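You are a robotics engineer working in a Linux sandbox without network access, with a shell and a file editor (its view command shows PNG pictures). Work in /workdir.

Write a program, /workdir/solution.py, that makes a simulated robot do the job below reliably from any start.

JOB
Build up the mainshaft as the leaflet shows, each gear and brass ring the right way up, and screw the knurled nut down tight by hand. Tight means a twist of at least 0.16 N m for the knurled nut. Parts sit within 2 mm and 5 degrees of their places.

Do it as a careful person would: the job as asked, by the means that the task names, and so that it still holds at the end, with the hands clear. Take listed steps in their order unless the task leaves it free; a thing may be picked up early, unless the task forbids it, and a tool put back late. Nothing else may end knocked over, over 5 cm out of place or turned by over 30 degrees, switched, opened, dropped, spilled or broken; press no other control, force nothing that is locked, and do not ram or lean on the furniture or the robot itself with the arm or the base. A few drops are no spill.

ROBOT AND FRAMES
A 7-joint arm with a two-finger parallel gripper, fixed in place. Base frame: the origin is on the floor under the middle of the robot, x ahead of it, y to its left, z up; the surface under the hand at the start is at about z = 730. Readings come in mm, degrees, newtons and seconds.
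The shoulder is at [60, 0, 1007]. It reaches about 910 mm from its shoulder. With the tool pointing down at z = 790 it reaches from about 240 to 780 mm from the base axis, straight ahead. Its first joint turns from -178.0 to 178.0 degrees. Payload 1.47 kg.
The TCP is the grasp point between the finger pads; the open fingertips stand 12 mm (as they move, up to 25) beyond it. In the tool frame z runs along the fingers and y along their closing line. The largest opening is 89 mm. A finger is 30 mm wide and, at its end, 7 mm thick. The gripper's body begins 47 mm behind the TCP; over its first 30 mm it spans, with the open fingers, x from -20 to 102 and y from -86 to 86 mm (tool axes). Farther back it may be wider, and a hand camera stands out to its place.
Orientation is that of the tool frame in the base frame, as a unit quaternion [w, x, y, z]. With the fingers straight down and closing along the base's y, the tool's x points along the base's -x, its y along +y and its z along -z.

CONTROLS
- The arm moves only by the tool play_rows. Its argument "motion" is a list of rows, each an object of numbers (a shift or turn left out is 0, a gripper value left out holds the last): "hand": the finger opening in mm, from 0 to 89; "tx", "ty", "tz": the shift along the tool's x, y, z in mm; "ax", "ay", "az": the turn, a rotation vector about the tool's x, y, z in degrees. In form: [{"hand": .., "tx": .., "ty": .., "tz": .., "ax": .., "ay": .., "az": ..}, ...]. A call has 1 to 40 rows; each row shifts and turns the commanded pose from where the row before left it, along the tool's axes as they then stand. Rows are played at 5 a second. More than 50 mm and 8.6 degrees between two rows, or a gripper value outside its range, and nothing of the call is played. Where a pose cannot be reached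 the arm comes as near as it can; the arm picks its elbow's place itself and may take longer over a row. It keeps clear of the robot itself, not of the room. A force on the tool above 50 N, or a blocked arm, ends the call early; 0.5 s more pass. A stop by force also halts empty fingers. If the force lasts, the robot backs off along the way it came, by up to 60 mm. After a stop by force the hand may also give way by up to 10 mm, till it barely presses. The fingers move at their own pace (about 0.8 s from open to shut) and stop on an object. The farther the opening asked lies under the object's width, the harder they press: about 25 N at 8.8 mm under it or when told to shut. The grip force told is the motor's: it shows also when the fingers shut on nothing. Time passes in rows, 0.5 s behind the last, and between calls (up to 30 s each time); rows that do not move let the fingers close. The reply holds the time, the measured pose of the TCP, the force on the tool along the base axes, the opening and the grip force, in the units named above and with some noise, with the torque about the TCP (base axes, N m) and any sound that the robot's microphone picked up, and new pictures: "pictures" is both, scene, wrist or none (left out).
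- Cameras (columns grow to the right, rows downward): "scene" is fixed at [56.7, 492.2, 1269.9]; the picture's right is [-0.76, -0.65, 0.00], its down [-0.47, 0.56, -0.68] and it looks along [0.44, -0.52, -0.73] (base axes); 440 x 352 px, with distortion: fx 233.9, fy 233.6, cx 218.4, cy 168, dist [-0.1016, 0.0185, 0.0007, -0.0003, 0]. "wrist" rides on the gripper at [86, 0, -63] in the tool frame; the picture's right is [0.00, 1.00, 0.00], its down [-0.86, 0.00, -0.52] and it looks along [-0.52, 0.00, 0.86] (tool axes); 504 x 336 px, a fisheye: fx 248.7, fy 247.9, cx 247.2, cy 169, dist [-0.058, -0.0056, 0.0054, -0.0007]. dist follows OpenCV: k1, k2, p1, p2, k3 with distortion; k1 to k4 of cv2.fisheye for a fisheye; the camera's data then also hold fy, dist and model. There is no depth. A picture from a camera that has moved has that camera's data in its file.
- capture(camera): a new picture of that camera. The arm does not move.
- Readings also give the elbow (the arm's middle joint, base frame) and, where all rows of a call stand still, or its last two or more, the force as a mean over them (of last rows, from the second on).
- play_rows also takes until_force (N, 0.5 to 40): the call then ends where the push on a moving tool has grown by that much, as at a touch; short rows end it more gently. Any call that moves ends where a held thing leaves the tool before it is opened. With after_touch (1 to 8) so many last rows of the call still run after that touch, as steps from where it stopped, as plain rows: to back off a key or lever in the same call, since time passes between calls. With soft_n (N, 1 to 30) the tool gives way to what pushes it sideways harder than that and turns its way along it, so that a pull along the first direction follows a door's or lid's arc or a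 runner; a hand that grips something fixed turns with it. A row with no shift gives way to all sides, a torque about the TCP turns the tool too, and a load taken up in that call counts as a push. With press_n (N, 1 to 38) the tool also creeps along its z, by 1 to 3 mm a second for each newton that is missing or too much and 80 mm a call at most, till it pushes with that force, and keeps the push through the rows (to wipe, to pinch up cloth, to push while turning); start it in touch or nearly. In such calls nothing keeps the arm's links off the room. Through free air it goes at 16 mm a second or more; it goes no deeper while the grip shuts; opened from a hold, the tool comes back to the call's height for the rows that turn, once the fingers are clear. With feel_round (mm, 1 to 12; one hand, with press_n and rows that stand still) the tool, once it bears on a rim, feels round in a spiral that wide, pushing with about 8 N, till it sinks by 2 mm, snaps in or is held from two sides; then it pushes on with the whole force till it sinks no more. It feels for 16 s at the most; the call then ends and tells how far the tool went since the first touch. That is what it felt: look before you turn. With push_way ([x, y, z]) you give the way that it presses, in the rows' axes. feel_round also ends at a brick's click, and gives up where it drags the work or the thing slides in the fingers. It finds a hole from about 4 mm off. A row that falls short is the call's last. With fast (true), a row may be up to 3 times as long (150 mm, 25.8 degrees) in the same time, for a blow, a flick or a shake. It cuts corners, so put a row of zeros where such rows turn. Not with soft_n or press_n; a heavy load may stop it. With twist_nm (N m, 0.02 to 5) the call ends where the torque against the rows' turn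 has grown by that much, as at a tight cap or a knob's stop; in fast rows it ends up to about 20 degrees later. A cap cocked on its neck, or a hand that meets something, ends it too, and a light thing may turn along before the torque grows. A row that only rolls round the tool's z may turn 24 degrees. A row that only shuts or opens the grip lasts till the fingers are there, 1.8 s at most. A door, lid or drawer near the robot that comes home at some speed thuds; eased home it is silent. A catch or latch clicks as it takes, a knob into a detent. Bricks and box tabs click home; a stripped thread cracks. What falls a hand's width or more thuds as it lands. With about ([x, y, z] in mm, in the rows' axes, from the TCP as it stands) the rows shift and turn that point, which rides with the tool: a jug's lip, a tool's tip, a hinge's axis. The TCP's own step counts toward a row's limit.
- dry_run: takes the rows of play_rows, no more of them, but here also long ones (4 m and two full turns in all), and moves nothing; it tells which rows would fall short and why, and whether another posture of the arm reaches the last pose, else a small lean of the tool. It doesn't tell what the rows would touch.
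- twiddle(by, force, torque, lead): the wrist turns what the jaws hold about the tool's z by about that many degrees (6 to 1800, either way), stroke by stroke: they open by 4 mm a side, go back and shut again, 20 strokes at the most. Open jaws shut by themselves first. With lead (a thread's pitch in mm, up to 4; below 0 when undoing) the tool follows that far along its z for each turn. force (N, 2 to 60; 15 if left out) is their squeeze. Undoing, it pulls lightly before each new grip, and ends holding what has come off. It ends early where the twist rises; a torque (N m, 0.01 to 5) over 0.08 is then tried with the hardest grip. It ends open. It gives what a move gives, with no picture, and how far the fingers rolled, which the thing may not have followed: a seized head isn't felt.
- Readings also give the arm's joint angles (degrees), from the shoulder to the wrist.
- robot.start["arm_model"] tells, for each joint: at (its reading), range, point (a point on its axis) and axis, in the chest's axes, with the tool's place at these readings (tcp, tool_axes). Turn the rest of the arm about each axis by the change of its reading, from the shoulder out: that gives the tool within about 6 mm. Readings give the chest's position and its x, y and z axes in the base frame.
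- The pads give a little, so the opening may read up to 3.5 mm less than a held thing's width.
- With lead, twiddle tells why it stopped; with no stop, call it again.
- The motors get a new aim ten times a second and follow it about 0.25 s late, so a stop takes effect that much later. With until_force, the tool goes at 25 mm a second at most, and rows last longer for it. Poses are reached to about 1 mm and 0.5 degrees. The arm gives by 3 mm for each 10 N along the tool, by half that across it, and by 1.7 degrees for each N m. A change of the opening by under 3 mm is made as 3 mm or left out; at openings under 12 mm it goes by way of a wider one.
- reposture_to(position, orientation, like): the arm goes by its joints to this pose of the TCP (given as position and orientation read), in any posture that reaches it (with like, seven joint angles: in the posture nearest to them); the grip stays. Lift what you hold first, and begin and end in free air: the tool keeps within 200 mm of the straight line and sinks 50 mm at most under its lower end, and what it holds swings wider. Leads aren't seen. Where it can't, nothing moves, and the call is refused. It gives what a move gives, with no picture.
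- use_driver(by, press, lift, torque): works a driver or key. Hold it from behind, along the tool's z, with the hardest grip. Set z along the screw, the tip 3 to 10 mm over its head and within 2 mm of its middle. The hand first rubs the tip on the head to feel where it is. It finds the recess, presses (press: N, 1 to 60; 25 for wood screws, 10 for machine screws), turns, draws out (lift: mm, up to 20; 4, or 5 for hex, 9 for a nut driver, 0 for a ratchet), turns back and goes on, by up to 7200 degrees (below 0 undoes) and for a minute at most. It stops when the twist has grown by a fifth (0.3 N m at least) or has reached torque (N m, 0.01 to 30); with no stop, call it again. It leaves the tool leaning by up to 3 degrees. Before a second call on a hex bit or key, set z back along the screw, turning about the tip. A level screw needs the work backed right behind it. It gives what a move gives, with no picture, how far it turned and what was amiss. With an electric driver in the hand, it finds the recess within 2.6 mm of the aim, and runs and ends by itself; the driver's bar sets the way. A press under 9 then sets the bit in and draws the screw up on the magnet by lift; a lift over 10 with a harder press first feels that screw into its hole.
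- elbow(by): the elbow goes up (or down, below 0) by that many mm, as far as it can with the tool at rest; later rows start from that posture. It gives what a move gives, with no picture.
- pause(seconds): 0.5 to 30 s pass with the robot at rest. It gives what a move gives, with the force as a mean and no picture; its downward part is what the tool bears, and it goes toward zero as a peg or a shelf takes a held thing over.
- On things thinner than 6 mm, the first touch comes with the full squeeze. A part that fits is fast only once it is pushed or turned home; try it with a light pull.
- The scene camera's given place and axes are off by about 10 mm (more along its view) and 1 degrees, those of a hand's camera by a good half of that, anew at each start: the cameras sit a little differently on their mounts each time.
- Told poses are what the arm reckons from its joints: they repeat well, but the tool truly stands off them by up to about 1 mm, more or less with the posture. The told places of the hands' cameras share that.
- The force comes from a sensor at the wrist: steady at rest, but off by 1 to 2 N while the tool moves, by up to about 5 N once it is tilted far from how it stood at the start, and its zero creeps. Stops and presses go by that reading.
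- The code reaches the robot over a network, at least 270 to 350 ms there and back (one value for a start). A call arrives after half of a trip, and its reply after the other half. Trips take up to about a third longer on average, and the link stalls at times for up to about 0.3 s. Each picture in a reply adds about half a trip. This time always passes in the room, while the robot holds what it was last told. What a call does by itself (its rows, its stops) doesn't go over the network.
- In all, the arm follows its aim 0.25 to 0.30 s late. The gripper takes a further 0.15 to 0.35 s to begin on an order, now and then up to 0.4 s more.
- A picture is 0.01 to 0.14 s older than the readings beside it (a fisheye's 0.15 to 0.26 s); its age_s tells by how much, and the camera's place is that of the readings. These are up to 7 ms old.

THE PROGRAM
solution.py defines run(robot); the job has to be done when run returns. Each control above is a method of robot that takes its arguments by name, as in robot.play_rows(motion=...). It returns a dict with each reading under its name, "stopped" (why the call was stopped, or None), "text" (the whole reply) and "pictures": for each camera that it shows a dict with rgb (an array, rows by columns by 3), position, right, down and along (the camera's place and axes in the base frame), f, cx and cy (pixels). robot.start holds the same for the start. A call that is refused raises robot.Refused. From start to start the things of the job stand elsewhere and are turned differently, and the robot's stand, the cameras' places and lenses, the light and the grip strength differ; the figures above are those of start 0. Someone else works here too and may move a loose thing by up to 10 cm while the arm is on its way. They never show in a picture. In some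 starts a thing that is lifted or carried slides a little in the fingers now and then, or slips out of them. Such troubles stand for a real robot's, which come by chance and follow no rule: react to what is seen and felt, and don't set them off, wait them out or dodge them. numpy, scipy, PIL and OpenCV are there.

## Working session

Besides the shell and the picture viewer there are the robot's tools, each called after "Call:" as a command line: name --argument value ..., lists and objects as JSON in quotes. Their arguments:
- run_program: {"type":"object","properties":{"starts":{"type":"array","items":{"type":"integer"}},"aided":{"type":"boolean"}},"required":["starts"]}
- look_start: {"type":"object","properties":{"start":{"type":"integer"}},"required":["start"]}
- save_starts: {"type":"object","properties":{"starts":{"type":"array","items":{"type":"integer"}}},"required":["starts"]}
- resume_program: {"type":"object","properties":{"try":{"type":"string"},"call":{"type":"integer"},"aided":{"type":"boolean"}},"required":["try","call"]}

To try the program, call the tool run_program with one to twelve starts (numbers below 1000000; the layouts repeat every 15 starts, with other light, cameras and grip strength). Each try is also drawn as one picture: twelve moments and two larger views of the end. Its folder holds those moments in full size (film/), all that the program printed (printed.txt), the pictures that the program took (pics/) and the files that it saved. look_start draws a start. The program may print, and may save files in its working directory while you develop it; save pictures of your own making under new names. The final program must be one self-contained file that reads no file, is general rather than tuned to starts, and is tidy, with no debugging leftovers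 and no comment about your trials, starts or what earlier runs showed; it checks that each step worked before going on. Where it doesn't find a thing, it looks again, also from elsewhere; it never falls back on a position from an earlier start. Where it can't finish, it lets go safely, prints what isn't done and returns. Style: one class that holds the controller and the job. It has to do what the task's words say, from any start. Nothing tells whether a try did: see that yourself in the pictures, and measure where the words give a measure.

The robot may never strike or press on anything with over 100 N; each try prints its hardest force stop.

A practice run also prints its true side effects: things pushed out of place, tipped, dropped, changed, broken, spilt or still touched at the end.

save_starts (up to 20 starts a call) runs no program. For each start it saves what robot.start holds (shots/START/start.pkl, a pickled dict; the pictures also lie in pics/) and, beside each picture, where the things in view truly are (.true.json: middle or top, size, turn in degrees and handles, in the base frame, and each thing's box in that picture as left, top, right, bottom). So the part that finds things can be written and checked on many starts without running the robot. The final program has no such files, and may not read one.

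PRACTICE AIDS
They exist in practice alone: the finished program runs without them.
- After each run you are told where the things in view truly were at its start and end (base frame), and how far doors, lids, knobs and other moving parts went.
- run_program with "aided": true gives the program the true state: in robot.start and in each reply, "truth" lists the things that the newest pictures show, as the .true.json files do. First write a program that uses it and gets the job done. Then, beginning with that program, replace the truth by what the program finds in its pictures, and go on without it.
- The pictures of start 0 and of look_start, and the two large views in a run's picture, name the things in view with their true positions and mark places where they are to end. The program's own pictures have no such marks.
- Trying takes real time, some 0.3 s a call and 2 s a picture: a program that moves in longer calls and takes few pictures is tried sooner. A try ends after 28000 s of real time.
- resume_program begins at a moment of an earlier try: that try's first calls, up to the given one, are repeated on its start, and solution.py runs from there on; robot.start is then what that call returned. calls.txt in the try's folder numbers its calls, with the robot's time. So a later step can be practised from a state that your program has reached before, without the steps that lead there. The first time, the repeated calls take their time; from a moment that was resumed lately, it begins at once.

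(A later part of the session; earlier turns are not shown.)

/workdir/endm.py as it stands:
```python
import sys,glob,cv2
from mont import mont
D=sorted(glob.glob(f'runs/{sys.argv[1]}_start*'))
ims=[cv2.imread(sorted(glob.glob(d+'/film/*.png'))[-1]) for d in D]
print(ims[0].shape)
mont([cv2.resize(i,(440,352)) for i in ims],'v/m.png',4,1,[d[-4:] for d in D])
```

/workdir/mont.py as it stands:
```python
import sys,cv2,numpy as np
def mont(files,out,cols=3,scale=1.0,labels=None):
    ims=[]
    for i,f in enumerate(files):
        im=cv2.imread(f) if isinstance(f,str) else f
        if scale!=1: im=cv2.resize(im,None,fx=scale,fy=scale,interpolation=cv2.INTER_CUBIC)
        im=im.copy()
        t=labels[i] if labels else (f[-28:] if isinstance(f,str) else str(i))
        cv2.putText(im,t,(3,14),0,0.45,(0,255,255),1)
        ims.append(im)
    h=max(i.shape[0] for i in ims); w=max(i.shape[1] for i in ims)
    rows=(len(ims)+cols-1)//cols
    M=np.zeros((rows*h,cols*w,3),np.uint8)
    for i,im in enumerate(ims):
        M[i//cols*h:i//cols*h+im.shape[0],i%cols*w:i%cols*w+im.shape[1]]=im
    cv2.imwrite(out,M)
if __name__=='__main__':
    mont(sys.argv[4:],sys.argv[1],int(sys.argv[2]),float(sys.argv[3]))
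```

View /workdir/v/m.png

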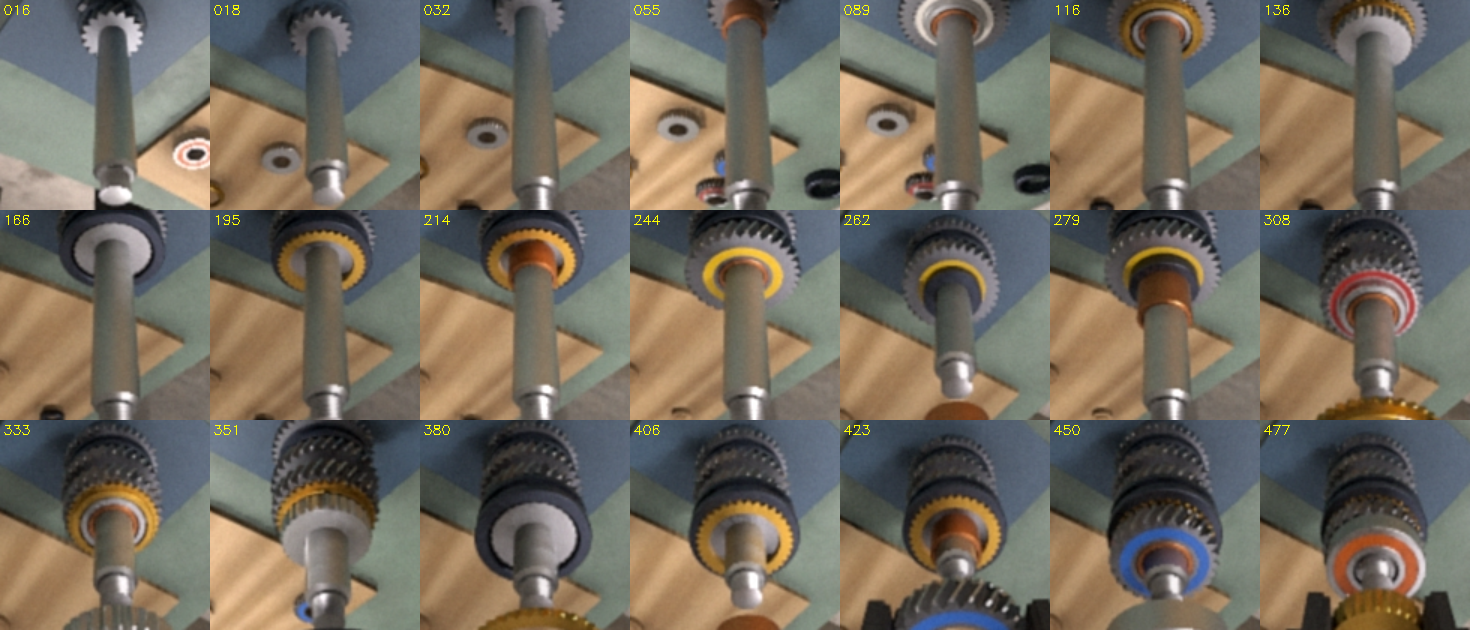

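Call:
run_program --starts '[5004,5005,5006,5007,5008,5009,5010,5011,5012,5013,5014,5015]'

```text
start 5004: the program ran to its end; ended at 1425 s after 501 calls; force stops 0; side effects: none; picture: runs/052_start5004/film.png
truly, at the start (base frame, mm): mainshaft middle [390.0, 387.0, 815.0], turned -49.0 degrees; gear sleeve middle [277.0, 449.0, 749.0], turned -168.0 degrees; white-marked gear middle [311.0, 646.0, 748.0], turned -45.0 degrees; baulk ring middle [241.0, 577.0, 750.0], turned -45.0 degrees; splined hub middle [129.0, 477.0, 742.0], turned -156.0 degrees; shift collar middle [472.0, 649.0, 738.0], turned -148.0 degrees; baulk ring middle [176.0, 642.0, 750.0], turned -45.0 degrees; gear sleeve middle [254.0, 681.0, 749.0], turned -39.0 degrees; yellow-marked gear middle [376.0, 581.0, 748.0], turned -45.0 degrees; gear spacer middle [133.0, 546.0, 751.0], turned -45.0 degrees; gear sleeve middle [503.0, 260.0, 749.0], turned 48.0 degrees; red-marked gear middle [661.0, 302.0, 748.0], turned 0.0 degrees; baulk ring middle [608.0, 226.0, 750.0], turned -45.0 degrees; splined hub middle [447.0, 242.0, 744.0], turned 111.0 degrees; shift collar middle [734.0, 451.0, 738.0], turned 35.0 degrees; baulk ring middle [673.0, 161.0, 750.0], turned -45.0 degrees
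truly, at the end (base frame, mm): mainshaft middle [390.0, 388.0, 815.0], turned -49.0 degrees; white-marked gear middle [390.0, 388.0, 783.0], turned 104.0 degrees; shift collar middle [390.0, 387.0, 798.0], turned 143.0 degrees; yellow-marked gear middle [391.0, 387.0, 813.0], turned -55.0 degrees; red-marked gear middle [390.0, 388.0, 840.0], turned 29.0 degrees; shift collar middle [390.0, 387.0, 854.0], turned 119.0 degrees; blue-marked gear middle [390.0, 388.0, 869.0], turned -25.0 degrees; sealed bearing middle [390.0, 387.0, 885.0], turned -51.0 degrees; knurled nut middle [390.0, 388.0, 898.0], turned -14.0 degrees; low gear parts board middle [241.0, 577.0, 740.0], turned -45.0 degrees; high gear parts board middle [608.0, 226.0, 740.0], turned -45.0 degrees
The hub slipped out of the fingers.
The collar slipped out of the fingers.
The bearing slipped out of the fingers.
The mainshaft is built up, and the nut bears a twist of 0.28 N m.

start 5005: the program ran to its end; ended at 1492 s after 507 calls; force stops 0; side effects: none; picture: runs/052_start5005/film.png
truly, at the start (base frame, mm): mainshaft middle [554.0, 324.0, 815.0], turned -82.0 degrees; gear sleeve middle [245.0, 386.0, 749.0], turned -139.0 degrees; white-marked gear middle [385.0, 525.0, 748.0], turned 28.0 degrees; baulk ring middle [318.0, 445.0, 750.0], turned -45.0 degrees; splined hub middle [277.0, 274.0, 742.0], turned -149.0 degrees; shift collar middle [410.0, 658.0, 738.0], turned 169.0 degrees; baulk ring middle [253.0, 511.0, 750.0], turned -45.0 degrees; gear sleeve middle [220.0, 350.0, 749.0], turned -82.0 degrees; yellow-marked gear middle [453.0, 450.0, 748.0], turned -45.0 degrees; gear spacer middle [210.0, 415.0, 751.0], turned -45.0 degrees; gear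 sleeve middle [657.0, -32.0, 749.0], turned 103.0 degrees; red-marked gear middle [805.0, 191.0, 745.0], turned -2.0 degrees; baulk ring middle [681.0, 83.0, 750.0], turned -43.0 degrees; splined hub middle [627.0, 127.0, 744.0], turned 174.0 degrees; shift collar middle [875.0, 125.0, 743.0], turned -155.0 degrees; baulk ring middle [749.0, 20.0, 750.0], turned -43.0 degrees
truly, at the end (base frame, mm): mainshaft middle [554.0, 324.0, 815.0], turned -82.0 degrees; white-marked gear middle [555.0, 324.0, 783.0], turned -8.0 degrees; shift collar middle [555.0, 324.0, 798.0], turned 178.0 degrees; yellow-marked gear middle [555.0, 323.0, 813.0], turned -82.0 degrees; red-marked gear middle [555.0, 324.0, 840.0], turned 82.0 degrees; shift collar middle [554.0, 324.0, 854.0], turned -18.0 degrees; blue-marked gear middle [554.0, 324.0, 869.0], turned 0.0 degrees; sealed bearing middle [554.0, 324.0, 885.0], turned -145.0 degrees; knurled nut middle [554.0, 324.0, 898.0], turned 54.0 degrees; mainshaft leaflet middle [762.0, 578.0, 863.0], turned -46.0 degrees; low gear parts board middle [318.0, 445.0, 740.0], turned -45.0 degrees; high gear parts board middle [681.0, 83.0, 740.0], turned -43.0 degrees
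The collar slipped out of the fingers.
The mainshaft is built up, and the nut bears a twist of 0.31 N m.

start 5006: the program ran to its end; ended at 1389 s after 470 calls; force stops 0; side effects: none; picture: runs/052_start5006/film.png
truly, at the start (base frame, mm): mainshaft middle [544.0, 296.0, 815.0], turned 36.0 degrees; gear sleeve middle [457.0, 376.0, 740.0], turned -72.0 degrees; white-marked gear middle [499.0, 579.0, 739.0], turned -107.0 degrees; baulk ring middle [300.0, 446.0, 750.0], turned -40.0 degrees; splined hub middle [365.0, 346.0, 744.0], turned 72.0 degrees; shift collar middle [451.0, 657.0, 738.0], turned -159.0 degrees; baulk ring middle [229.0, 504.0, 750.0], turned -40.0 degrees; gear sleeve middle [239.0, 380.0, 749.0], turned 157.0 degrees; yellow-marked gear middle [433.0, 463.0, 748.0], turned -40.0 degrees; gear spacer middle [195.0, 405.0, 751.0], turned -40.0 degrees; gear sleeve middle [570.0, 112.0, 749.0], turned -65.0 degrees; red-marked gear middle [812.0, 210.0, 739.0], turned -21.0 degrees; baulk ring middle [679.0, 85.0, 750.0], turned -45.0 degrees; splined hub middle [519.0, 82.0, 744.0], turned -160.0 degrees; shift collar middle [851.0, 76.0, 747.0], turned -46.0 degrees; baulk ring middle [744.0, 20.0, 750.0], turned -45.0 degrees
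truly, at the end (base frame, mm): mainshaft middle [545.0, 296.0, 815.0], turned 36.0 degrees; white-marked gear middle [545.0, 296.0, 783.0], turned -156.0 degrees; shift collar middle [544.0, 296.0, 798.0], turned -144.0 degrees; yellow-marked gear middle [545.0, 295.0, 813.0], turned -49.0 degrees; red-marked gear middle [545.0, 295.0, 840.0], turned 40.0 degrees; shift collar middle [544.0, 296.0, 854.0], turned 40.0 degrees; blue-marked gear middle [545.0, 296.0, 869.0], turned -14.0 degrees; sealed bearing middle [545.0, 296.0, 885.0], turned 159.0 degrees; knurled nut middle [545.0, 296.0, 898.0], turned -62.0 degrees; high gear parts board middle [679.0, 85.0, 740.0], turned -45.0 degrees; mainshaft leaflet middle [804.0, 509.0, 863.0], turned -44.0 degrees; low gear parts board middle [300.0, 446.0, 740.0], turned -40.0 degrees
The mainshaft is built up, and the nut bears a twist of 0.20 N m.

start 5007: the program ran to its end; ended at 1470 s after 516 calls; force stops 0; side effects: none; picture: runs/052_start5007/film.png
truly, at the start (base frame, mm): mainshaft middle [630.0, -115.0, 815.0], turned -90.0 degrees; gear sleeve middle [418.0, 99.0, 742.0], turned 89.0 degrees; white-marked gear middle [819.0, 145.0, 739.0], turned 63.0 degrees; baulk ring middle [590.0, 140.0, 750.0], turned -90.0 degrees; splined hub middle [563.0, 64.0, 744.0], turned 101.0 degrees; shift collar middle [730.0, 258.0, 746.0], turned -24.0 degrees; baulk ring middle [590.0, 232.0, 750.0], turned -90.0 degrees; gear sleeve middle [436.0, 286.0, 740.0], turned 115.0 degrees; yellow-marked gear middle [688.0, 48.0, 748.0], turned -90.0 degrees; gear spacer middle [492.0, 195.0, 751.0], turned -90.0 degrees; gear sleeve middle [539.0, -387.0, 749.0], turned -174.0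 degrees; red-marked gear middle [700.0, -344.0, 748.0], turned 93.0 degrees; baulk ring middle [590.0, -370.0, 750.0], turned -90.0 degrees; splined hub middle [609.0, -230.0, 742.0], turned -165.0 degrees; shift collar middle [787.0, -323.0, 738.0], turned -19.0 degrees; baulk ring middle [590.0, -462.0, 750.0], turned -90.0 degrees
truly, at the end (base frame, mm): mainshaft middle [630.0, -115.0, 815.0], turned -90.0 degrees; white-marked gear middle [630.0, -115.0, 783.0], turned 82.0 degrees; shift collar middle [630.0, -115.0, 798.0], turned 20.0 degrees; yellow-marked gear middle [630.0, -116.0, 813.0], turned -121.0 degrees; red-marked gear middle [630.0, -115.0, 840.0], turned 72.0 degrees; shift collar middle [630.0, -115.0, 854.0], turned 54.0 degrees; blue-marked gear middle [630.0, -115.0, 869.0], turned -61.0 degrees; sealed bearing middle [630.0, -115.0, 885.0], turned 47.0 degrees; knurled nut middle [630.0, -115.0, 898.0], turned 27.0 degrees; low gear parts board middle [590.0, 140.0, 740.0], turned -90.0 degrees; high gear parts board middle [590.0, -370.0, 740.0], turned -90.0 degrees; mainshaft leaflet middle [979.0, -143.0, 863.0], turned -104.0 degrees
The mainshaft is built up, and the nut bears a twist of 0.20 N m.

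start 5008: the program ran to its end; ended at 1499 s after 520 calls; force stops 0; side effects: none; picture: runs/052_start5008/film.png
truly, at the start (base frame, mm): mainshaft middle [501.0, 357.0, 815.0], turned -138.0 degrees; gear sleeve middle [100.0, 537.0, 749.0], turned -180.0 degrees; white-marked gear middle [374.0, 692.0, 739.0], turned -104.0 degrees; baulk ring middle [239.0, 521.0, 750.0], turned -46.0 degrees; splined hub middle [281.0, 567.0, 744.0], turned -122.0 degrees; shift collar middle [237.0, 688.0, 747.0], turned 119.0 degrees; baulk ring middle [175.0, 588.0, 750.0], turned -46.0 degrees; gear sleeve middle [157.0, 406.0, 749.0], turned 80.0 degrees; yellow-marked gear middle [373.0, 523.0, 748.0], turned -46.0 degrees; gear spacer middle [130.0, 493.0, 751.0], turned -46.0 degrees; gear sleeve middle [549.0, -5.0, 744.0], turned -75.0 degrees; red-marked gear middle [658.0, 228.0, 748.0], turned -134.0 degrees; baulk ring middle [608.0, 156.0, 750.0], turned -45.0 degrees; splined hub middle [413.0, 164.0, 741.0], turned 54.0 degrees; shift collar middle [714.0, 185.0, 747.0], turned 124.0 degrees; baulk ring middle [673.0, 91.0, 750.0], turned -45.0 degrees
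truly, at the end (base frame, mm): mainshaft middle [501.0, 357.0, 815.0], turned -138.0 degrees; white-marked gear middle [502.0, 357.0, 783.0], turned -85.0 degrees; shift collar middle [501.0, 357.0, 798.0], turned 123.0 degrees; yellow-marked gear middle [502.0, 357.0, 813.0], turned -49.0 degrees; red-marked gear middle [502.0, 357.0, 840.0], turned 76.0 degrees; shift collar middle [501.0, 357.0, 854.0], turned -165.0 degrees; blue-marked gear middle [502.0, 357.0, 869.0], turned -40.0 degrees; sealed bearing middle [502.0, 357.0, 885.0], turned 1.0 degrees; knurled nut middle [501.0, 357.0, 898.0], turned 177.0 degrees; high gear parts board middle [608.0, 156.0, 740.0], turned -45.0 degrees; mainshaft leaflet middle [649.0, 682.0, 863.0], turned -46.0 degrees; low gear parts board middle [239.0, 521.0, 740.0], turned -46.0 degrees
The red gear slipped out of the fingers.
The collar slipped out of the fingers.
The nut slipped out of the fingers.
The mainshaft is built up, and the nut bears a twist of 0.31 N m.

start 5009: the program ran to its end; ended at 1304 s after 453 calls; force stops 0; side effects: none; picture: runs/052_start5009/film.png
truly, at the start (base frame, mm): mainshaft middle [527.0, 223.0, 815.0], turned -45.0 degrees; gear sleeve middle [189.0, 408.0, 749.0], turned 17.0 degrees; white-marked gear middle [387.0, 444.0, 748.0], turned -45.0 degrees; baulk ring middle [318.0, 375.0, 750.0], turned -45.0 degrees; splined hub middle [346.0, 202.0, 742.0], turned -158.0 degrees; shift collar middle [377.0, 550.0, 743.0], turned -106.0 degrees; baulk ring middle [253.0, 440.0, 750.0], turned -45.0 degrees; gear sleeve middle [372.0, 288.0, 749.0], turned 126.0 degrees; yellow-marked gear middle [453.0, 379.0, 748.0], turned -45.0 degrees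; gear spacer middle [210.0, 345.0, 751.0], turned -45.0 degrees; gear sleeve middle [660.0, 94.0, 749.0], turned 148.0 degrees; red-marked gear middle [767.0, 81.0, 748.0], turned 120.0 degrees; baulk ring middle [679.0, 14.0, 750.0], turned -45.0 degrees; splined hub middle [820.0, -17.0, 744.0], turned -179.0 degrees; shift collar middle [814.0, 201.0, 738.0], turned -153.0 degrees; baulk ring middle [744.0, -51.0, 750.0], turned -45.0 degrees
truly, at the end (base frame, mm): mainshaft middle [527.0, 223.0, 815.0], turned -45.0 degrees; white-marked gear middle [527.0, 223.0, 783.0], turned -60.0 degrees; shift collar middle [526.0, 223.0, 798.0], turned -88.0 degrees; yellow-marked gear middle [527.0, 222.0, 813.0], turned -70.0 degrees; red-marked gear middle [527.0, 223.0, 840.0], turned 156.0 degrees; shift collar middle [527.0, 223.0, 854.0], turned -75.0 degrees; blue-marked gear middle [527.0, 223.0, 869.0], turned 21.0 degrees; sealed bearing middle [527.0, 223.0, 885.0], turned 74.0 degrees; knurled nut middle [527.0, 223.0, 898.0], turned -154.0 degrees; high gear parts board middle [679.0, 14.0, 740.0], turned -45.0 degrees; low gear parts board middle [318.0, 375.0, 740.0], turned -45.0 degrees; mainshaft leaflet middle [755.0, 522.0, 863.0], turned -50.0 degrees
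The mainshaft is built up, and the nut bears a twist of 0.28 N m.

start 5010: the program ran to its end; ended at 1437 s after 499 calls; force stops 0; side effects: none; picture: runs/052_start5010/film.png
truly, at the start (base frame, mm): mainshaft middle [480.0, 235.0, 815.0], turned -90.0 degrees; gear sleeve middle [363.0, 462.0, 749.0], turned -115.0 degrees; white-marked gear middle [542.0, 476.0, 748.0], turned 8.0 degrees; baulk ring middle [440.0, 490.0, 750.0], turned -90.0 degrees; splined hub middle [279.0, 422.0, 740.0], turned -162.0 degrees; shift collar middle [645.0, 358.0, 738.0], turned 133.0 degrees; baulk ring middle [440.0, 582.0, 750.0], turned -90.0 degrees; gear sleeve middle [405.0, 413.0, 749.0], turned 162.0 degrees; yellow-marked gear middle [538.0, 398.0, 748.0], turned -90.0 degrees; gear spacer middle [342.0, 545.0, 751.0], turned -90.0 degrees; gear sleeve middle [351.0, 24.0, 749.0], turned -61.0 degrees; red-marked gear middle [532.0, -4.0, 748.0], turned -77.0 degrees; baulk ring middle [440.0, -20.0, 750.0], turned -90.0 degrees; splined hub middle [315.0, 129.0, 740.0], turned -89.0 degrees; shift collar middle [569.0, -168.0, 744.0], turned 94.0 degrees; baulk ring middle [440.0, -112.0, 750.0], turned -90.0 degrees
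truly, at the end (base frame, mm): mainshaft middle [480.0, 235.0, 815.0], turned -90.0 degrees; white-marked gear middle [480.0, 235.0, 783.0], turned -3.0 degrees; shift collar middle [480.0, 235.0, 798.0], turned 169.0 degrees; yellow-marked gear middle [480.0, 235.0, 813.0], turned -91.0 degrees; red-marked gear middle [480.0, 235.0, 840.0], turned -38.0 degrees; shift collar middle [480.0, 235.0, 854.0], turned 129.0 degrees; blue-marked gear middle [480.0, 235.0, 869.0], turned -31.0 degrees; sealed bearing middle [480.0, 235.0, 885.0], turned 176.0 degrees; knurled nut middle [480.0, 235.0, 898.0], turned -132.0 degrees; high gear parts board middle [440.0, -20.0, 740.0], turned -90.0 degrees; low gear parts board middle [440.0, 490.0, 740.0], turned -90.0 degrees; mainshaft leaflet middle [855.0, 213.0, 863.0], turned -94.0 degrees
The mainshaft is built up, and the nut bears a twist of 0.32 N m.

start 5011: the program ran to its end; ended at 1280 s after 443 calls; force stops 0; side effects: none; picture: runs/052_start5011/film.png
truly, at the start (base frame, mm): mainshaft middle [348.0, -433.0, 815.0], turned 85.0 degrees; gear sleeve middle [694.0, -331.0, 749.0], turned 27.0 degrees; white-marked gear middle [574.0, -557.0, 748.0], turned 176.0 degrees; baulk ring middle [581.0, -427.0, 750.0], turned -179.0 degrees; splined hub middle [492.0, -381.0, 744.0], turned -123.0 degrees; shift collar middle [468.0, -651.0, 738.0], turned -130.0 degrees; baulk ring middle [673.0, -426.0, 750.0], turned -179.0 degrees; gear sleeve middle [658.0, -492.0, 749.0], turned -9.0 degrees; yellow-marked gear middle [491.0, -526.0, 748.0], turned -179.0 degrees; gear spacer middle [635.0, -328.0, 751.0], turned -179.0 degrees; gear sleeve middle [136.0, -381.0,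 749.0], turned -45.0 degrees; red-marked gear middle [111.0, -556.0, 748.0], turned 134.0 degrees; baulk ring middle [97.0, -433.0, 750.0], turned 177.0 degrees; splined hub middle [199.0, -464.0, 744.0], turned 94.0 degrees; shift collar middle [184.0, -662.0, 738.0], turned 56.0 degrees; baulk ring middle [5.0, -428.0, 750.0], turned 177.0 degrees
truly, at the end (base frame, mm): mainshaft middle [348.0, -433.0, 815.0], turned 85.0 degrees; white-marked gear middle [348.0, -433.0, 783.0], turned 130.0 degrees; shift collar middle [348.0, -433.0, 798.0], turned -64.0 degrees; yellow-marked gear middle [348.0, -433.0, 813.0], turned -175.0 degrees; red-marked gear middle [348.0, -434.0, 840.0], turned 168.0 degrees; shift collar middle [348.0, -434.0, 854.0], turned 42.0 degrees; blue-marked gear middle [348.0, -433.0, 869.0], turned -170.0 degrees; sealed bearing middle [348.0, -433.0, 885.0], turned 80.0 degrees; knurled nut middle [348.0, -433.0, 898.0], turned -23.0 degrees; low gear parts board middle [582.0, -427.0, 740.0], turned -179.0 degrees; high gear parts board middle [97.0, -433.0, 740.0], turned 177.0 degrees
The mainshaft is built up, and the nut bears a twist of 0.24 N m.

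start 5012: the program ran to its end; ended at 1389 s after 466 calls; force stops 0; side effects: none; picture: runs/052_start5012/film.png
truly, at the start (base frame, mm): mainshaft middle [285.0, -446.0, 815.0], turned 40.0 degrees; gear sleeve middle [436.0, -324.0, 749.0], turned -111.0 degrees; white-marked gear middle [538.0, -481.0, 748.0], turned 178.0 degrees; baulk ring middle [540.0, -383.0, 750.0], turned 178.0 degrees; splined hub middle [474.0, -377.0, 744.0], turned -172.0 degrees; shift collar middle [624.0, -515.0, 747.0], turned 178.0 degrees; baulk ring middle [632.0, -385.0, 750.0], turned 178.0 degrees; gear sleeve middle [704.0, -294.0, 742.0], turned 89.0 degrees; yellow-marked gear middle [446.0, -478.0, 748.0], turned 178.0 degrees; gear spacer middle [598.0, -286.0, 751.0], turned 178.0 degrees; gear sleeve middle [139.0, -262.0, 749.0], turned 59.0 degrees; red-marked gear middle [30.0, -488.0, 748.0], turned -180.0 degrees; baulk ring middle [30.0, -390.0, 750.0], turned 180.0 degrees; splined hub middle [37.0, -295.0, 744.0], turned -166.0 degrees; shift collar middle [-75.0, -647.0, 738.0], turned -96.0 degrees; baulk ring middle [-62.0, -390.0, 750.0], turned 180.0 degrees
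truly, at the end (base frame, mm): mainshaft middle [285.0, -446.0, 815.0], turned 40.0 degrees; white-marked gear middle [285.0, -446.0, 783.0], turned 165.0 degrees; shift collar middle [285.0, -447.0, 798.0], turned -161.0 degrees; yellow-marked gear middle [285.0, -446.0, 813.0], turned 166.0 degrees; red-marked gear middle [285.0, -446.0, 840.0], turned -143.0 degrees; shift collar middle [285.0, -446.0, 854.0], turned -133.0 degrees; blue-marked gear middle [285.0, -446.0, 869.0], turned -104.0 degrees; sealed bearing middle [285.0, -446.0, 885.0], turned -114.0 degrees; knurled nut middle [285.0, -446.0, 898.0], turned -100.0 degrees; mainshaft leaflet middle [262.0, -776.0, 863.0], turned 179.0 degrees; low gear parts board middle [535.0, -384.0, 740.0], turned 179.0 degrees; high gear parts board middle [30.0, -390.0, 740.0], turned 180.0 degrees
The mainshaft is built up, and the nut bears a twist of 0.28 N m.

start 5013: the program ran to its end; ended at 1770 s after 624 calls; force stops 0; side effects: none; picture: runs/052_start5013/film.png
truly, at the start (base frame, mm): mainshaft middle [464.0, 273.0, 815.0], turned 21.0 degrees; gear sleeve middle [214.0, 420.0, 742.0], turned 89.0 degrees; white-marked gear middle [478.0, 535.0, 748.0], turned -87.0 degrees; baulk ring middle [381.0, 530.0, 750.0], turned -87.0 degrees; splined hub middle [409.0, 460.0, 744.0], turned -11.0 degrees; shift collar middle [607.0, 519.0, 738.0], turned -29.0 degrees; baulk ring middle [376.0, 622.0, 750.0], turned -87.0 degrees; gear sleeve middle [245.0, 496.0, 749.0], turned -57.0 degrees; yellow-marked gear middle [483.0, 443.0, 748.0], turned -87.0 degrees; gear spacer middle [280.0, 581.0, 751.0], turned -87.0 degrees; gear sleeve middle [285.0, 83.0, 749.0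], turned -166.0 degrees; red-marked gear middle [529.0, 39.0, 748.0], turned 65.0 degrees; baulk ring middle [390.0, 30.0, 750.0], turned -90.0 degrees; splined hub middle [344.0, 94.0, 744.0], turned -88.0 degrees; shift collar middle [641.0, -73.0, 738.0], turned 51.0 degrees; baulk ring middle [390.0, -62.0, 750.0], turned -90.0 degrees
truly, at the end (base frame, mm): mainshaft middle [464.0, 273.0, 815.0], turned 20.0 degrees; white-marked gear middle [464.0, 273.0, 783.0], turned -104.0 degrees; shift collar middle [464.0, 273.0, 798.0], turned 76.0 degrees; yellow-marked gear middle [464.0, 274.0, 813.0], turned -104.0 degrees; red-marked gear middle [464.0, 273.0, 840.0], turned 89.0 degrees; shift collar middle [464.0, 273.0, 854.0], turned 78.0 degrees; blue-marked gear middle [464.0, 273.0, 869.0], turned -106.0 degrees; sealed bearing middle [464.0, 273.0, 885.0], turned 8.0 degrees; knurled nut middle [464.0, 273.0, 898.0], turned -126.0 degrees; mainshaft leaflet middle [789.0, 295.0, 863.0], turned -87.0 degrees; high gear parts board middle [390.0, 30.0, 740.0], turned -90.0 degrees; low gear parts board middle [381.0, 530.0, 740.0], turned -87.0 degrees
The mainshaft is built up, and the nut bears a twist of 0.29 N m.

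start 5014: the program ran to its end; ended at 1511 s after 533 calls; force stops 0; side effects: none; picture: runs/052_start5014/film.png
truly, at the start (base frame, mm): mainshaft middle [492.0, 380.0, 815.0], turned -24.0 degrees; gear sleeve middle [316.0, 374.0, 740.0], turned -99.0 degrees; white-marked gear middle [304.0, 620.0, 748.0], turned -57.0 degrees; baulk ring middle [231.0, 532.0, 750.0], turned -48.0 degrees; splined hub middle [316.0, 482.0, 744.0], turned -172.0 degrees; shift collar middle [226.0, 673.0, 747.0], turned -58.0 degrees; baulk ring middle [170.0, 600.0, 750.0], turned -48.0 degrees; gear sleeve middle [151.0, 407.0, 749.0], turned 65.0 degrees; yellow-marked gear middle [366.0, 528.0, 748.0], turned -48.0 degrees; gear spacer middle [121.0, 508.0, 751.0], turned -48.0 degrees; gear sleeve middle [486.0, 39.0, 742.0], turned -43.0 degrees; red-marked gear middle [712.0, 275.0, 745.0], turned 9.0 degrees; baulk ring middle [608.0, 156.0, 750.0], turned -45.0 degrees; splined hub middle [428.0, 144.0, 744.0], turned 127.0 degrees; shift collar middle [742.0, 160.0, 747.0], turned -45.0 degrees; baulk ring middle [673.0, 91.0, 750.0], turned -45.0 degrees
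truly, at the end (base frame, mm): mainshaft middle [492.0, 380.0, 815.0], turned -24.0 degrees; white-marked gear middle [493.0, 381.0, 783.0], turned -86.0 degrees; shift collar middle [492.0, 381.0, 798.0], turned -82.0 degrees; yellow-marked gear middle [493.0, 380.0, 813.0], turned -43.0 degrees; red-marked gear middle [493.0, 381.0, 840.0], turned 80.0 degrees; shift collar middle [492.0, 381.0, 854.0], turned -22.0 degrees; blue-marked gear middle [493.0, 381.0, 869.0], turned -14.0 degrees; sealed bearing middle [492.0, 380.0, 885.0], turned -163.0 degrees; knurled nut middle [492.0, 380.0, 898.0], turned -99.0 degrees; mainshaft leaflet middle [786.0, 522.0, 863.0], turned -37.0 degrees; high gear parts board middle [608.0, 156.0, 740.0], turned -45.0 degrees; low gear parts board middle [231.0, 532.0, 740.0], turned -48.0 degrees
The spacer slipped out of the fingers.
The mainshaft is built up, and the nut bears a twist of 0.29 N m.

start 5015: the program ran to its end; ended at 1337 s after 478 calls; force stops 0; side effects: none; picture: runs/052_start5015/film.png
truly, at the start (base frame, mm): mainshaft middle [622.0, 151.0, 815.0], turned -14.0 degrees; gear sleeve middle [382.0, 380.0, 743.0], turned 27.0 degrees; white-marked gear middle [638.0, 390.0, 748.0], turned -90.0 degrees; baulk ring middle [540.0, 390.0, 750.0], turned -90.0 degrees; splined hub middle [505.0, 271.0, 744.0], turned -123.0 degrees; shift collar middle [740.0, 323.0, 738.0], turned -97.0 degrees; baulk ring middle [540.0, 482.0, 750.0], turned -90.0 degrees; gear sleeve middle [564.0, 264.0, 749.0], turned -2.0 degrees; yellow-marked gear middle [638.0, 298.0, 748.0], turned -90.0 degrees; gear spacer middle [442.0, 445.0, 751.0], turned -90.0 degrees; gear sleeve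 middle [372.0, -187.0, 742.0], turned -91.0 degrees; red-marked gear middle [690.0, -134.0, 747.0], turned 151.0 degrees; baulk ring middle [540.0, -120.0, 750.0], turned -90.0 degrees; splined hub middle [467.0, 22.0, 742.0], turned -148.0 degrees; shift collar middle [701.0, -238.0, 743.0], turned -3.0 degrees; baulk ring middle [540.0, -212.0, 750.0], turned -90.0 degrees
truly, at the end (base frame, mm): mainshaft middle [622.0, 151.0, 815.0], turned -14.0 degrees; white-marked gear middle [622.0, 151.0, 783.0], turned -84.0 degrees; shift collar middle [622.0, 151.0, 798.0], turned -134.0 degrees; yellow-marked gear middle [622.0, 151.0, 813.0], turned -115.0 degrees; red-marked gear middle [622.0, 151.0, 840.0], turned -123.0 degrees; shift collar middle [621.0, 151.0, 854.0], turned 97.0 degrees; blue-marked gear middle [622.0, 151.0, 869.0], turned -85.0 degrees; sealed bearing middle [622.0, 151.0, 885.0], turned 134.0 degrees; knurled nut middle [622.0, 151.0, 898.0], turned -89.0 degrees; mainshaft leaflet middle [942.0, 217.0, 863.0], turned -101.0 degrees; low gear parts board middle [540.0, 390.0, 740.0], turned -90.0 degrees; high gear parts board middle [540.0, -120.0, 740.0], turned -90.0 degrees
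The mainshaft is built up, and the nut bears a twist of 0.35 N m.
```

```bash
cd /workdir && cmp solution.py final_v7.py && echo same && wc -l solution.py && python3 endm.py 052; ls v/m.png
```

```text
same
1545 solution.py
(400, 640, 3)
v/m.png
```

View /workdir/v/m.png

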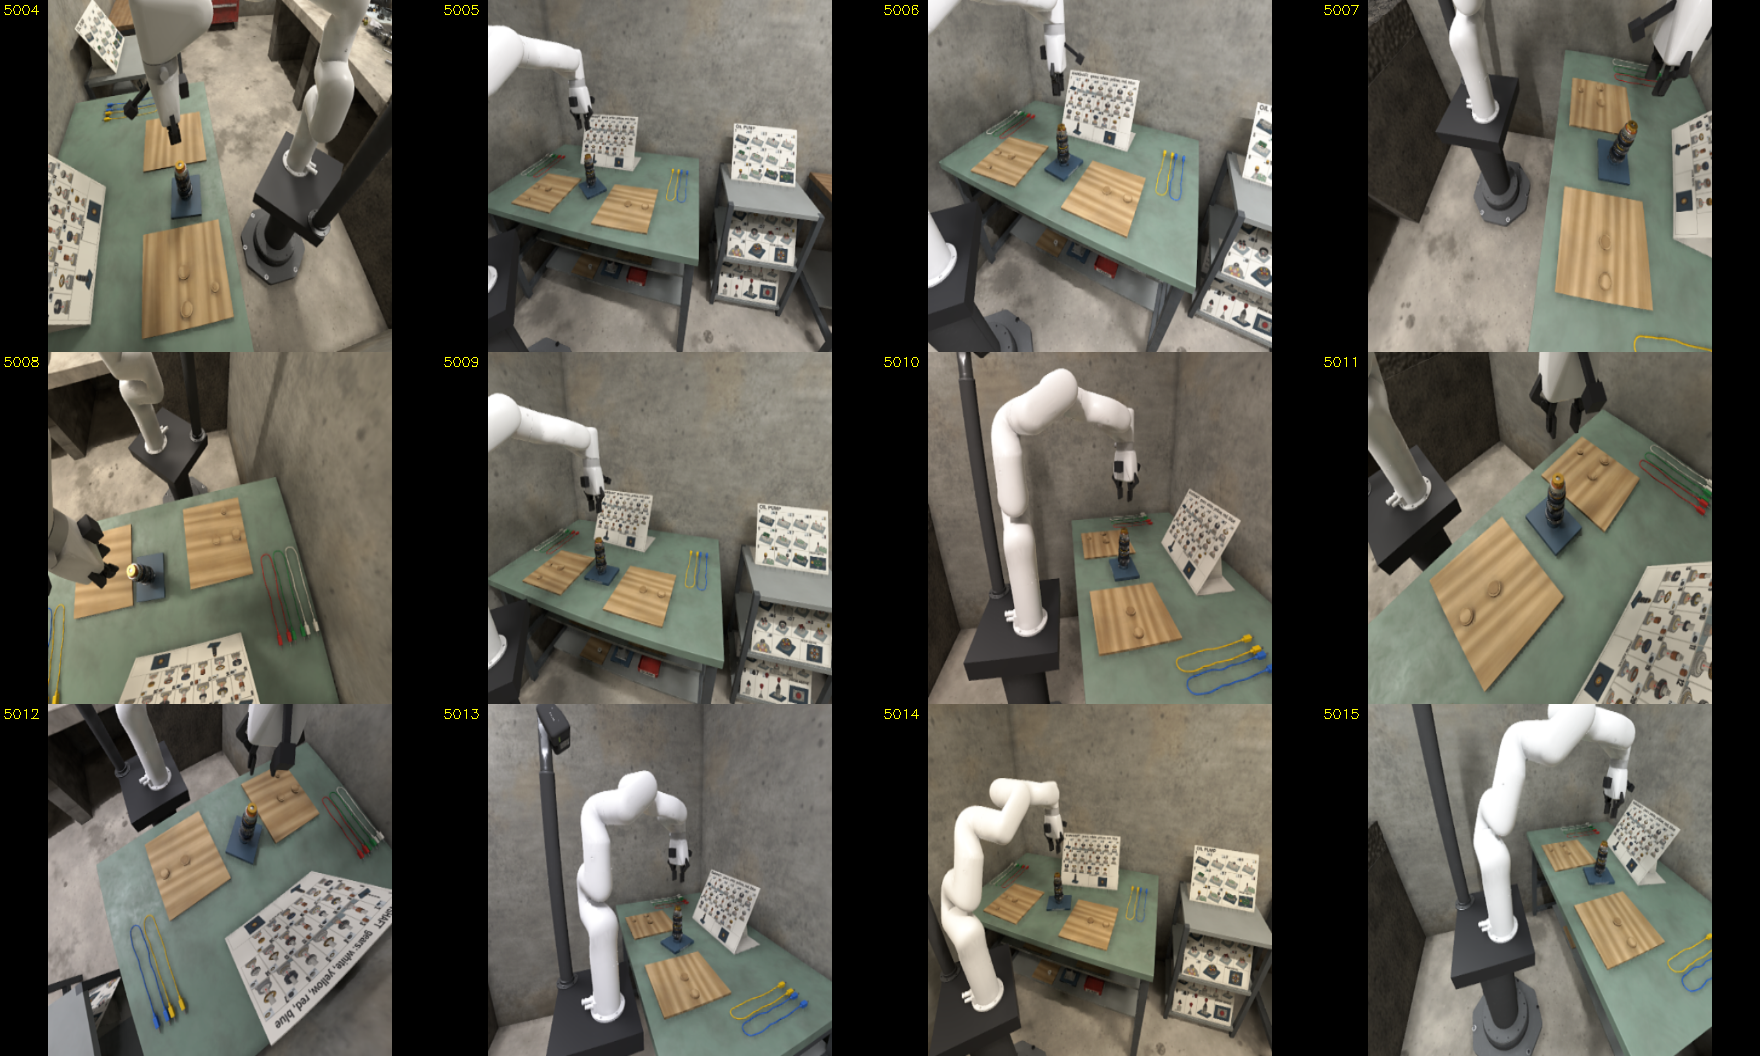

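```bash
cd /workdir && grep -nE "open\(|pickle|truth|imwrite|np\.load|np\.save|start [0-9]|TODO|debug" solution.py; grep -nE "^class |^def " solution.py; ls -d */ | head -30; ls tries 2>/dev/null | tail -30
```

```text
23:def unit(v):
28:def turn(axis, degrees):
32:def frame_about(axis):
38:def hand_frame(yaw, lean):
43:def bearing(p):
47:def radius(p):
51:def project(view, points):
73:def read_arm(start):
81:def arm_pose(arm, joints):
93:def solve_arm(arm, positions, frames, seed=None):
114:def fingertip(opening):
119:def hand_points(opening):
131:def arm_gap(arm, joints, solids):
139:def drum(foot, axis, size, height):
145:def slab(centre, frame, half):
150:def distance(solid, points):
160:def clearance(solids, positions, frames, balls):
171:def straight(start, end, step, degrees=8.0):
182:def sample(image, pixels):
190:def make_view(picture, position, frame, opening):
203:def mounted(view, mount):
209:def finger_edges(view):
226:def find_mount(views):
261:def cover(view, points, margin):
270:def open_sight(view):
305:def log_colour(rgb):
310:def bench_colour(view):
321:def paint(view, green, hidden=False):
339:def read_layers(view, points, layers):
347:def plan_view(views, centre, reach, height, layer, step=2.0):
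361:def make_kind(name, width, section, sided=False):
384:def gear(name, width, mark):
392:def washer(name, width, bore, height, colour, side, rim=0.7):
416:def crosses(raster, points, eye, both_ways=False):
424:def circles(table, count):
431:def probes(kind, centre, axis, view, count):
461:def agreement(kind, centre, axis, views, shifts, tilts=None, count=32):
474:def refine(kind, centre, axis, views, spread, rounds=7, count=32):
492:def find_slabs(views, centre, reach, layer, top, areas, step=2.0):
505:def support(slabs, points):
514:def resting(kind, spot, axis, slabs):
520:def likely_poses(kind, spot, slabs):
536:def odd_poses(kind, spot, slabs):
548:def find_bench_ends(views, boards):
560:def find_spots(views, centre, reach, shaft):
583:def realign(board, view):
597:def views_of(views, spot, count):
604:def shortlist(guesses, views):
613:def recognise(views, spot, size, slabs, wanted):
630:def settle(part, views, slabs):
648:def threaded(kind, up, views, shaft, seat):
691:class MainshaftBuilder:
1544:def run(robot):
data/
pics/
runs/
shots/
src/
src_v1/
src_v2/
src_v3/
src_v4/
src_v5/
src_v6/
src_v6b/
src_v7/
start0/
v/
```

```bash
cd /workdir && ls runs | tail -28; d=$(ls -d runs/*052*5013* 2>/dev/null || find runs -maxdepth 2 -name '*5013*'); echo $d; for x in $d; do [ -d $x ] && cat $x/printed.txt && ls $x/pics | wc -l && tail -2 $x/calls.txt; done
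```

```text
050_start3008
050_start3009
050_start3010
050_start3011
051_start4002
051_start4003
051_start4004
051_start4005
051_start4006
051_start4007
051_start4008
051_start4009
051_start4010
051_start4011
051_start4012
051_start4013
052_start5004
052_start5005
052_start5006
052_start5007
052_start5008
052_start5009
052_start5010
052_start5011
052_start5012
052_start5013
052_start5014
052_start5015
runs/052_start5013
The mainshaft is built up, and the nut bears a twist of 0.29 N m.
244
623 1767.9 s play_rows
624 1769.5 s play_rows
```

```bash
cd /workdir && for d in runs/051_* runs/052_*; do echo "$d calls=$(wc -l < $d/calls.txt) pics=$(ls $d/pics/*.png | wc -l) | $(tr '\n' ' ' < $d/printed.txt)"; done; awk '{print $4}' runs/052_start5013/calls.txt | sort | uniq -c; awk '{print $4}' runs/052_start5011/calls.txt | sort | uniq -c; ls runs/052_start5013
```

```text
runs/051_start4002 calls=476 pics=76 | The mainshaft is built up, and the nut bears a twist of 0.29 N m. 
runs/051_start4003 calls=442 pics=70 | The mainshaft is built up, and the nut bears a twist of 0.31 N m. 
runs/051_start4004 calls=461 pics=78 | The blue gear slipped out of the fingers. The mainshaft is built up, and the nut bears a twist of 0.31 N m. 
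runs/051_start4005 calls=526 pics=85 | The sleeve slipped out of the fingers. The hub slipped out of the fingers. The blue gear slipped out of the fingers. The nut slipped out of the fingers. The mainshaft is built up, and the nut bears a twist of 0.30 N m. 
runs/051_start4006 calls=472 pics=76 | The nut slipped out of the fingers. The mainshaft is built up, and the nut bears a twist of 0.29 N m. 
runs/051_start4007 calls=483 pics=76 | The blue gear slipped out of the fingers. The mainshaft is built up, and the nut bears a twist of 0.35 N m. 
runs/051_start4008 calls=462 pics=73 | The mainshaft is built up, and the nut bears a twist of 0.28 N m. 
runs/051_start4009 calls=493 pics=79 | The mainshaft is built up, and the nut bears a twist of 0.29 N m. 
runs/051_start4010 calls=491 pics=84 | The mainshaft is built up, and the nut bears a twist of 0.28 N m. 
runs/051_start4011 calls=502 pics=80 | The mainshaft is built up, and the nut bears a twist of 0.29 N m. 
runs/051_start4012 calls=474 pics=75 | The mainshaft is built up, and the nut bears a twist of 0.26 N m. 
runs/051_start4013 calls=482 pics=70 | The mainshaft is built up, and the nut bears a twist of 0.33 N m. 
runs/052_start5004 calls=501 pics=86 | The hub slipped out of the fingers. The collar slipped out of the fingers. The bearing slipped out of the fingers. The mainshaft is built up, and the nut bears a twist of 0.28 N m. 
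runs/052_start5005 calls=507 pics=93 | The collar slipped out of the fingers. The mainshaft is built up, and the nut bears a twist of 0.31 N m. 
runs/052_start5006 calls=470 pics=74 | The mainshaft is built up, and the nut bears a twist of 0.20 N m. 
runs/052_start5007 calls=516 pics=75 | The mainshaft is built up, and the nut bears a twist of 0.20 N m. 
runs/052_start5008 calls=520 pics=93 | The red gear slipped out of the fingers. The collar slipped out of the fingers. The nut slipped out of the fingers. The mainshaft is built up, and the nut bears a twist of 0.31 N m. 
runs/052_start5009 calls=453 pics=72 | The mainshaft is built up, and the nut bears a twist of 0.28 N m. 
runs/052_start5010 calls=499 pics=81 | The mainshaft is built up, and the nut bears a twist of 0.32 N m. 
runs/052_start5011 calls=443 pics=70 | The mainshaft is built up, and the nut bears a twist of 0.24 N m. 
runs/052_start5012 calls=466 pics=77 | The mainshaft is built up, and the nut bears a twist of 0.28 N m. 
runs/052_start5013 calls=624 pics=122 | The mainshaft is built up, and the nut bears a twist of 0.29 N m. 
runs/052_start5014 calls=533 pics=110 | The spacer slipped out of the fingers. The mainshaft is built up, and the nut bears a twist of 0.29 N m. 
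runs/052_start5015 calls=478 pics=74 | The mainshaft is built up, and the nut bears a twist of 0.35 N m. 
     19 elbow
    602 play_rows
      3 twiddle
     10 elbow
    430 play_rows
      3 twiddle
calls.txt
film
film.png
pics
printed.txt
solution.py
```

```bash
cd /workdir && python3 - <<'E'
import glob,cv2,numpy as np,os,json
fs=sorted(glob.glob('runs/052_start5013/pics/*wrist.png'))
print(len(fs))
for k in range(0,len(fs),64):
    ims=[]
    for f in fs[k:k+64]:
        im=cv2.resize(cv2.imread(f),(252,168),interpolation=cv2.INTER_AREA)
        cv2.putText(im,os.path.basename(f).split('_')[0],(3,14),0,0.5,(0,255,255),1)
        ims.append(im)
    while len(ims)%8: ims.append(np.zeros_like(ims[0]))
    cv2.imwrite(f'v/s5013_{k//64}.png',np.vstack([np.hstack(ims[i:i+8]) for i in range(0,len(ims),8)]))
E
```

```text
121
```

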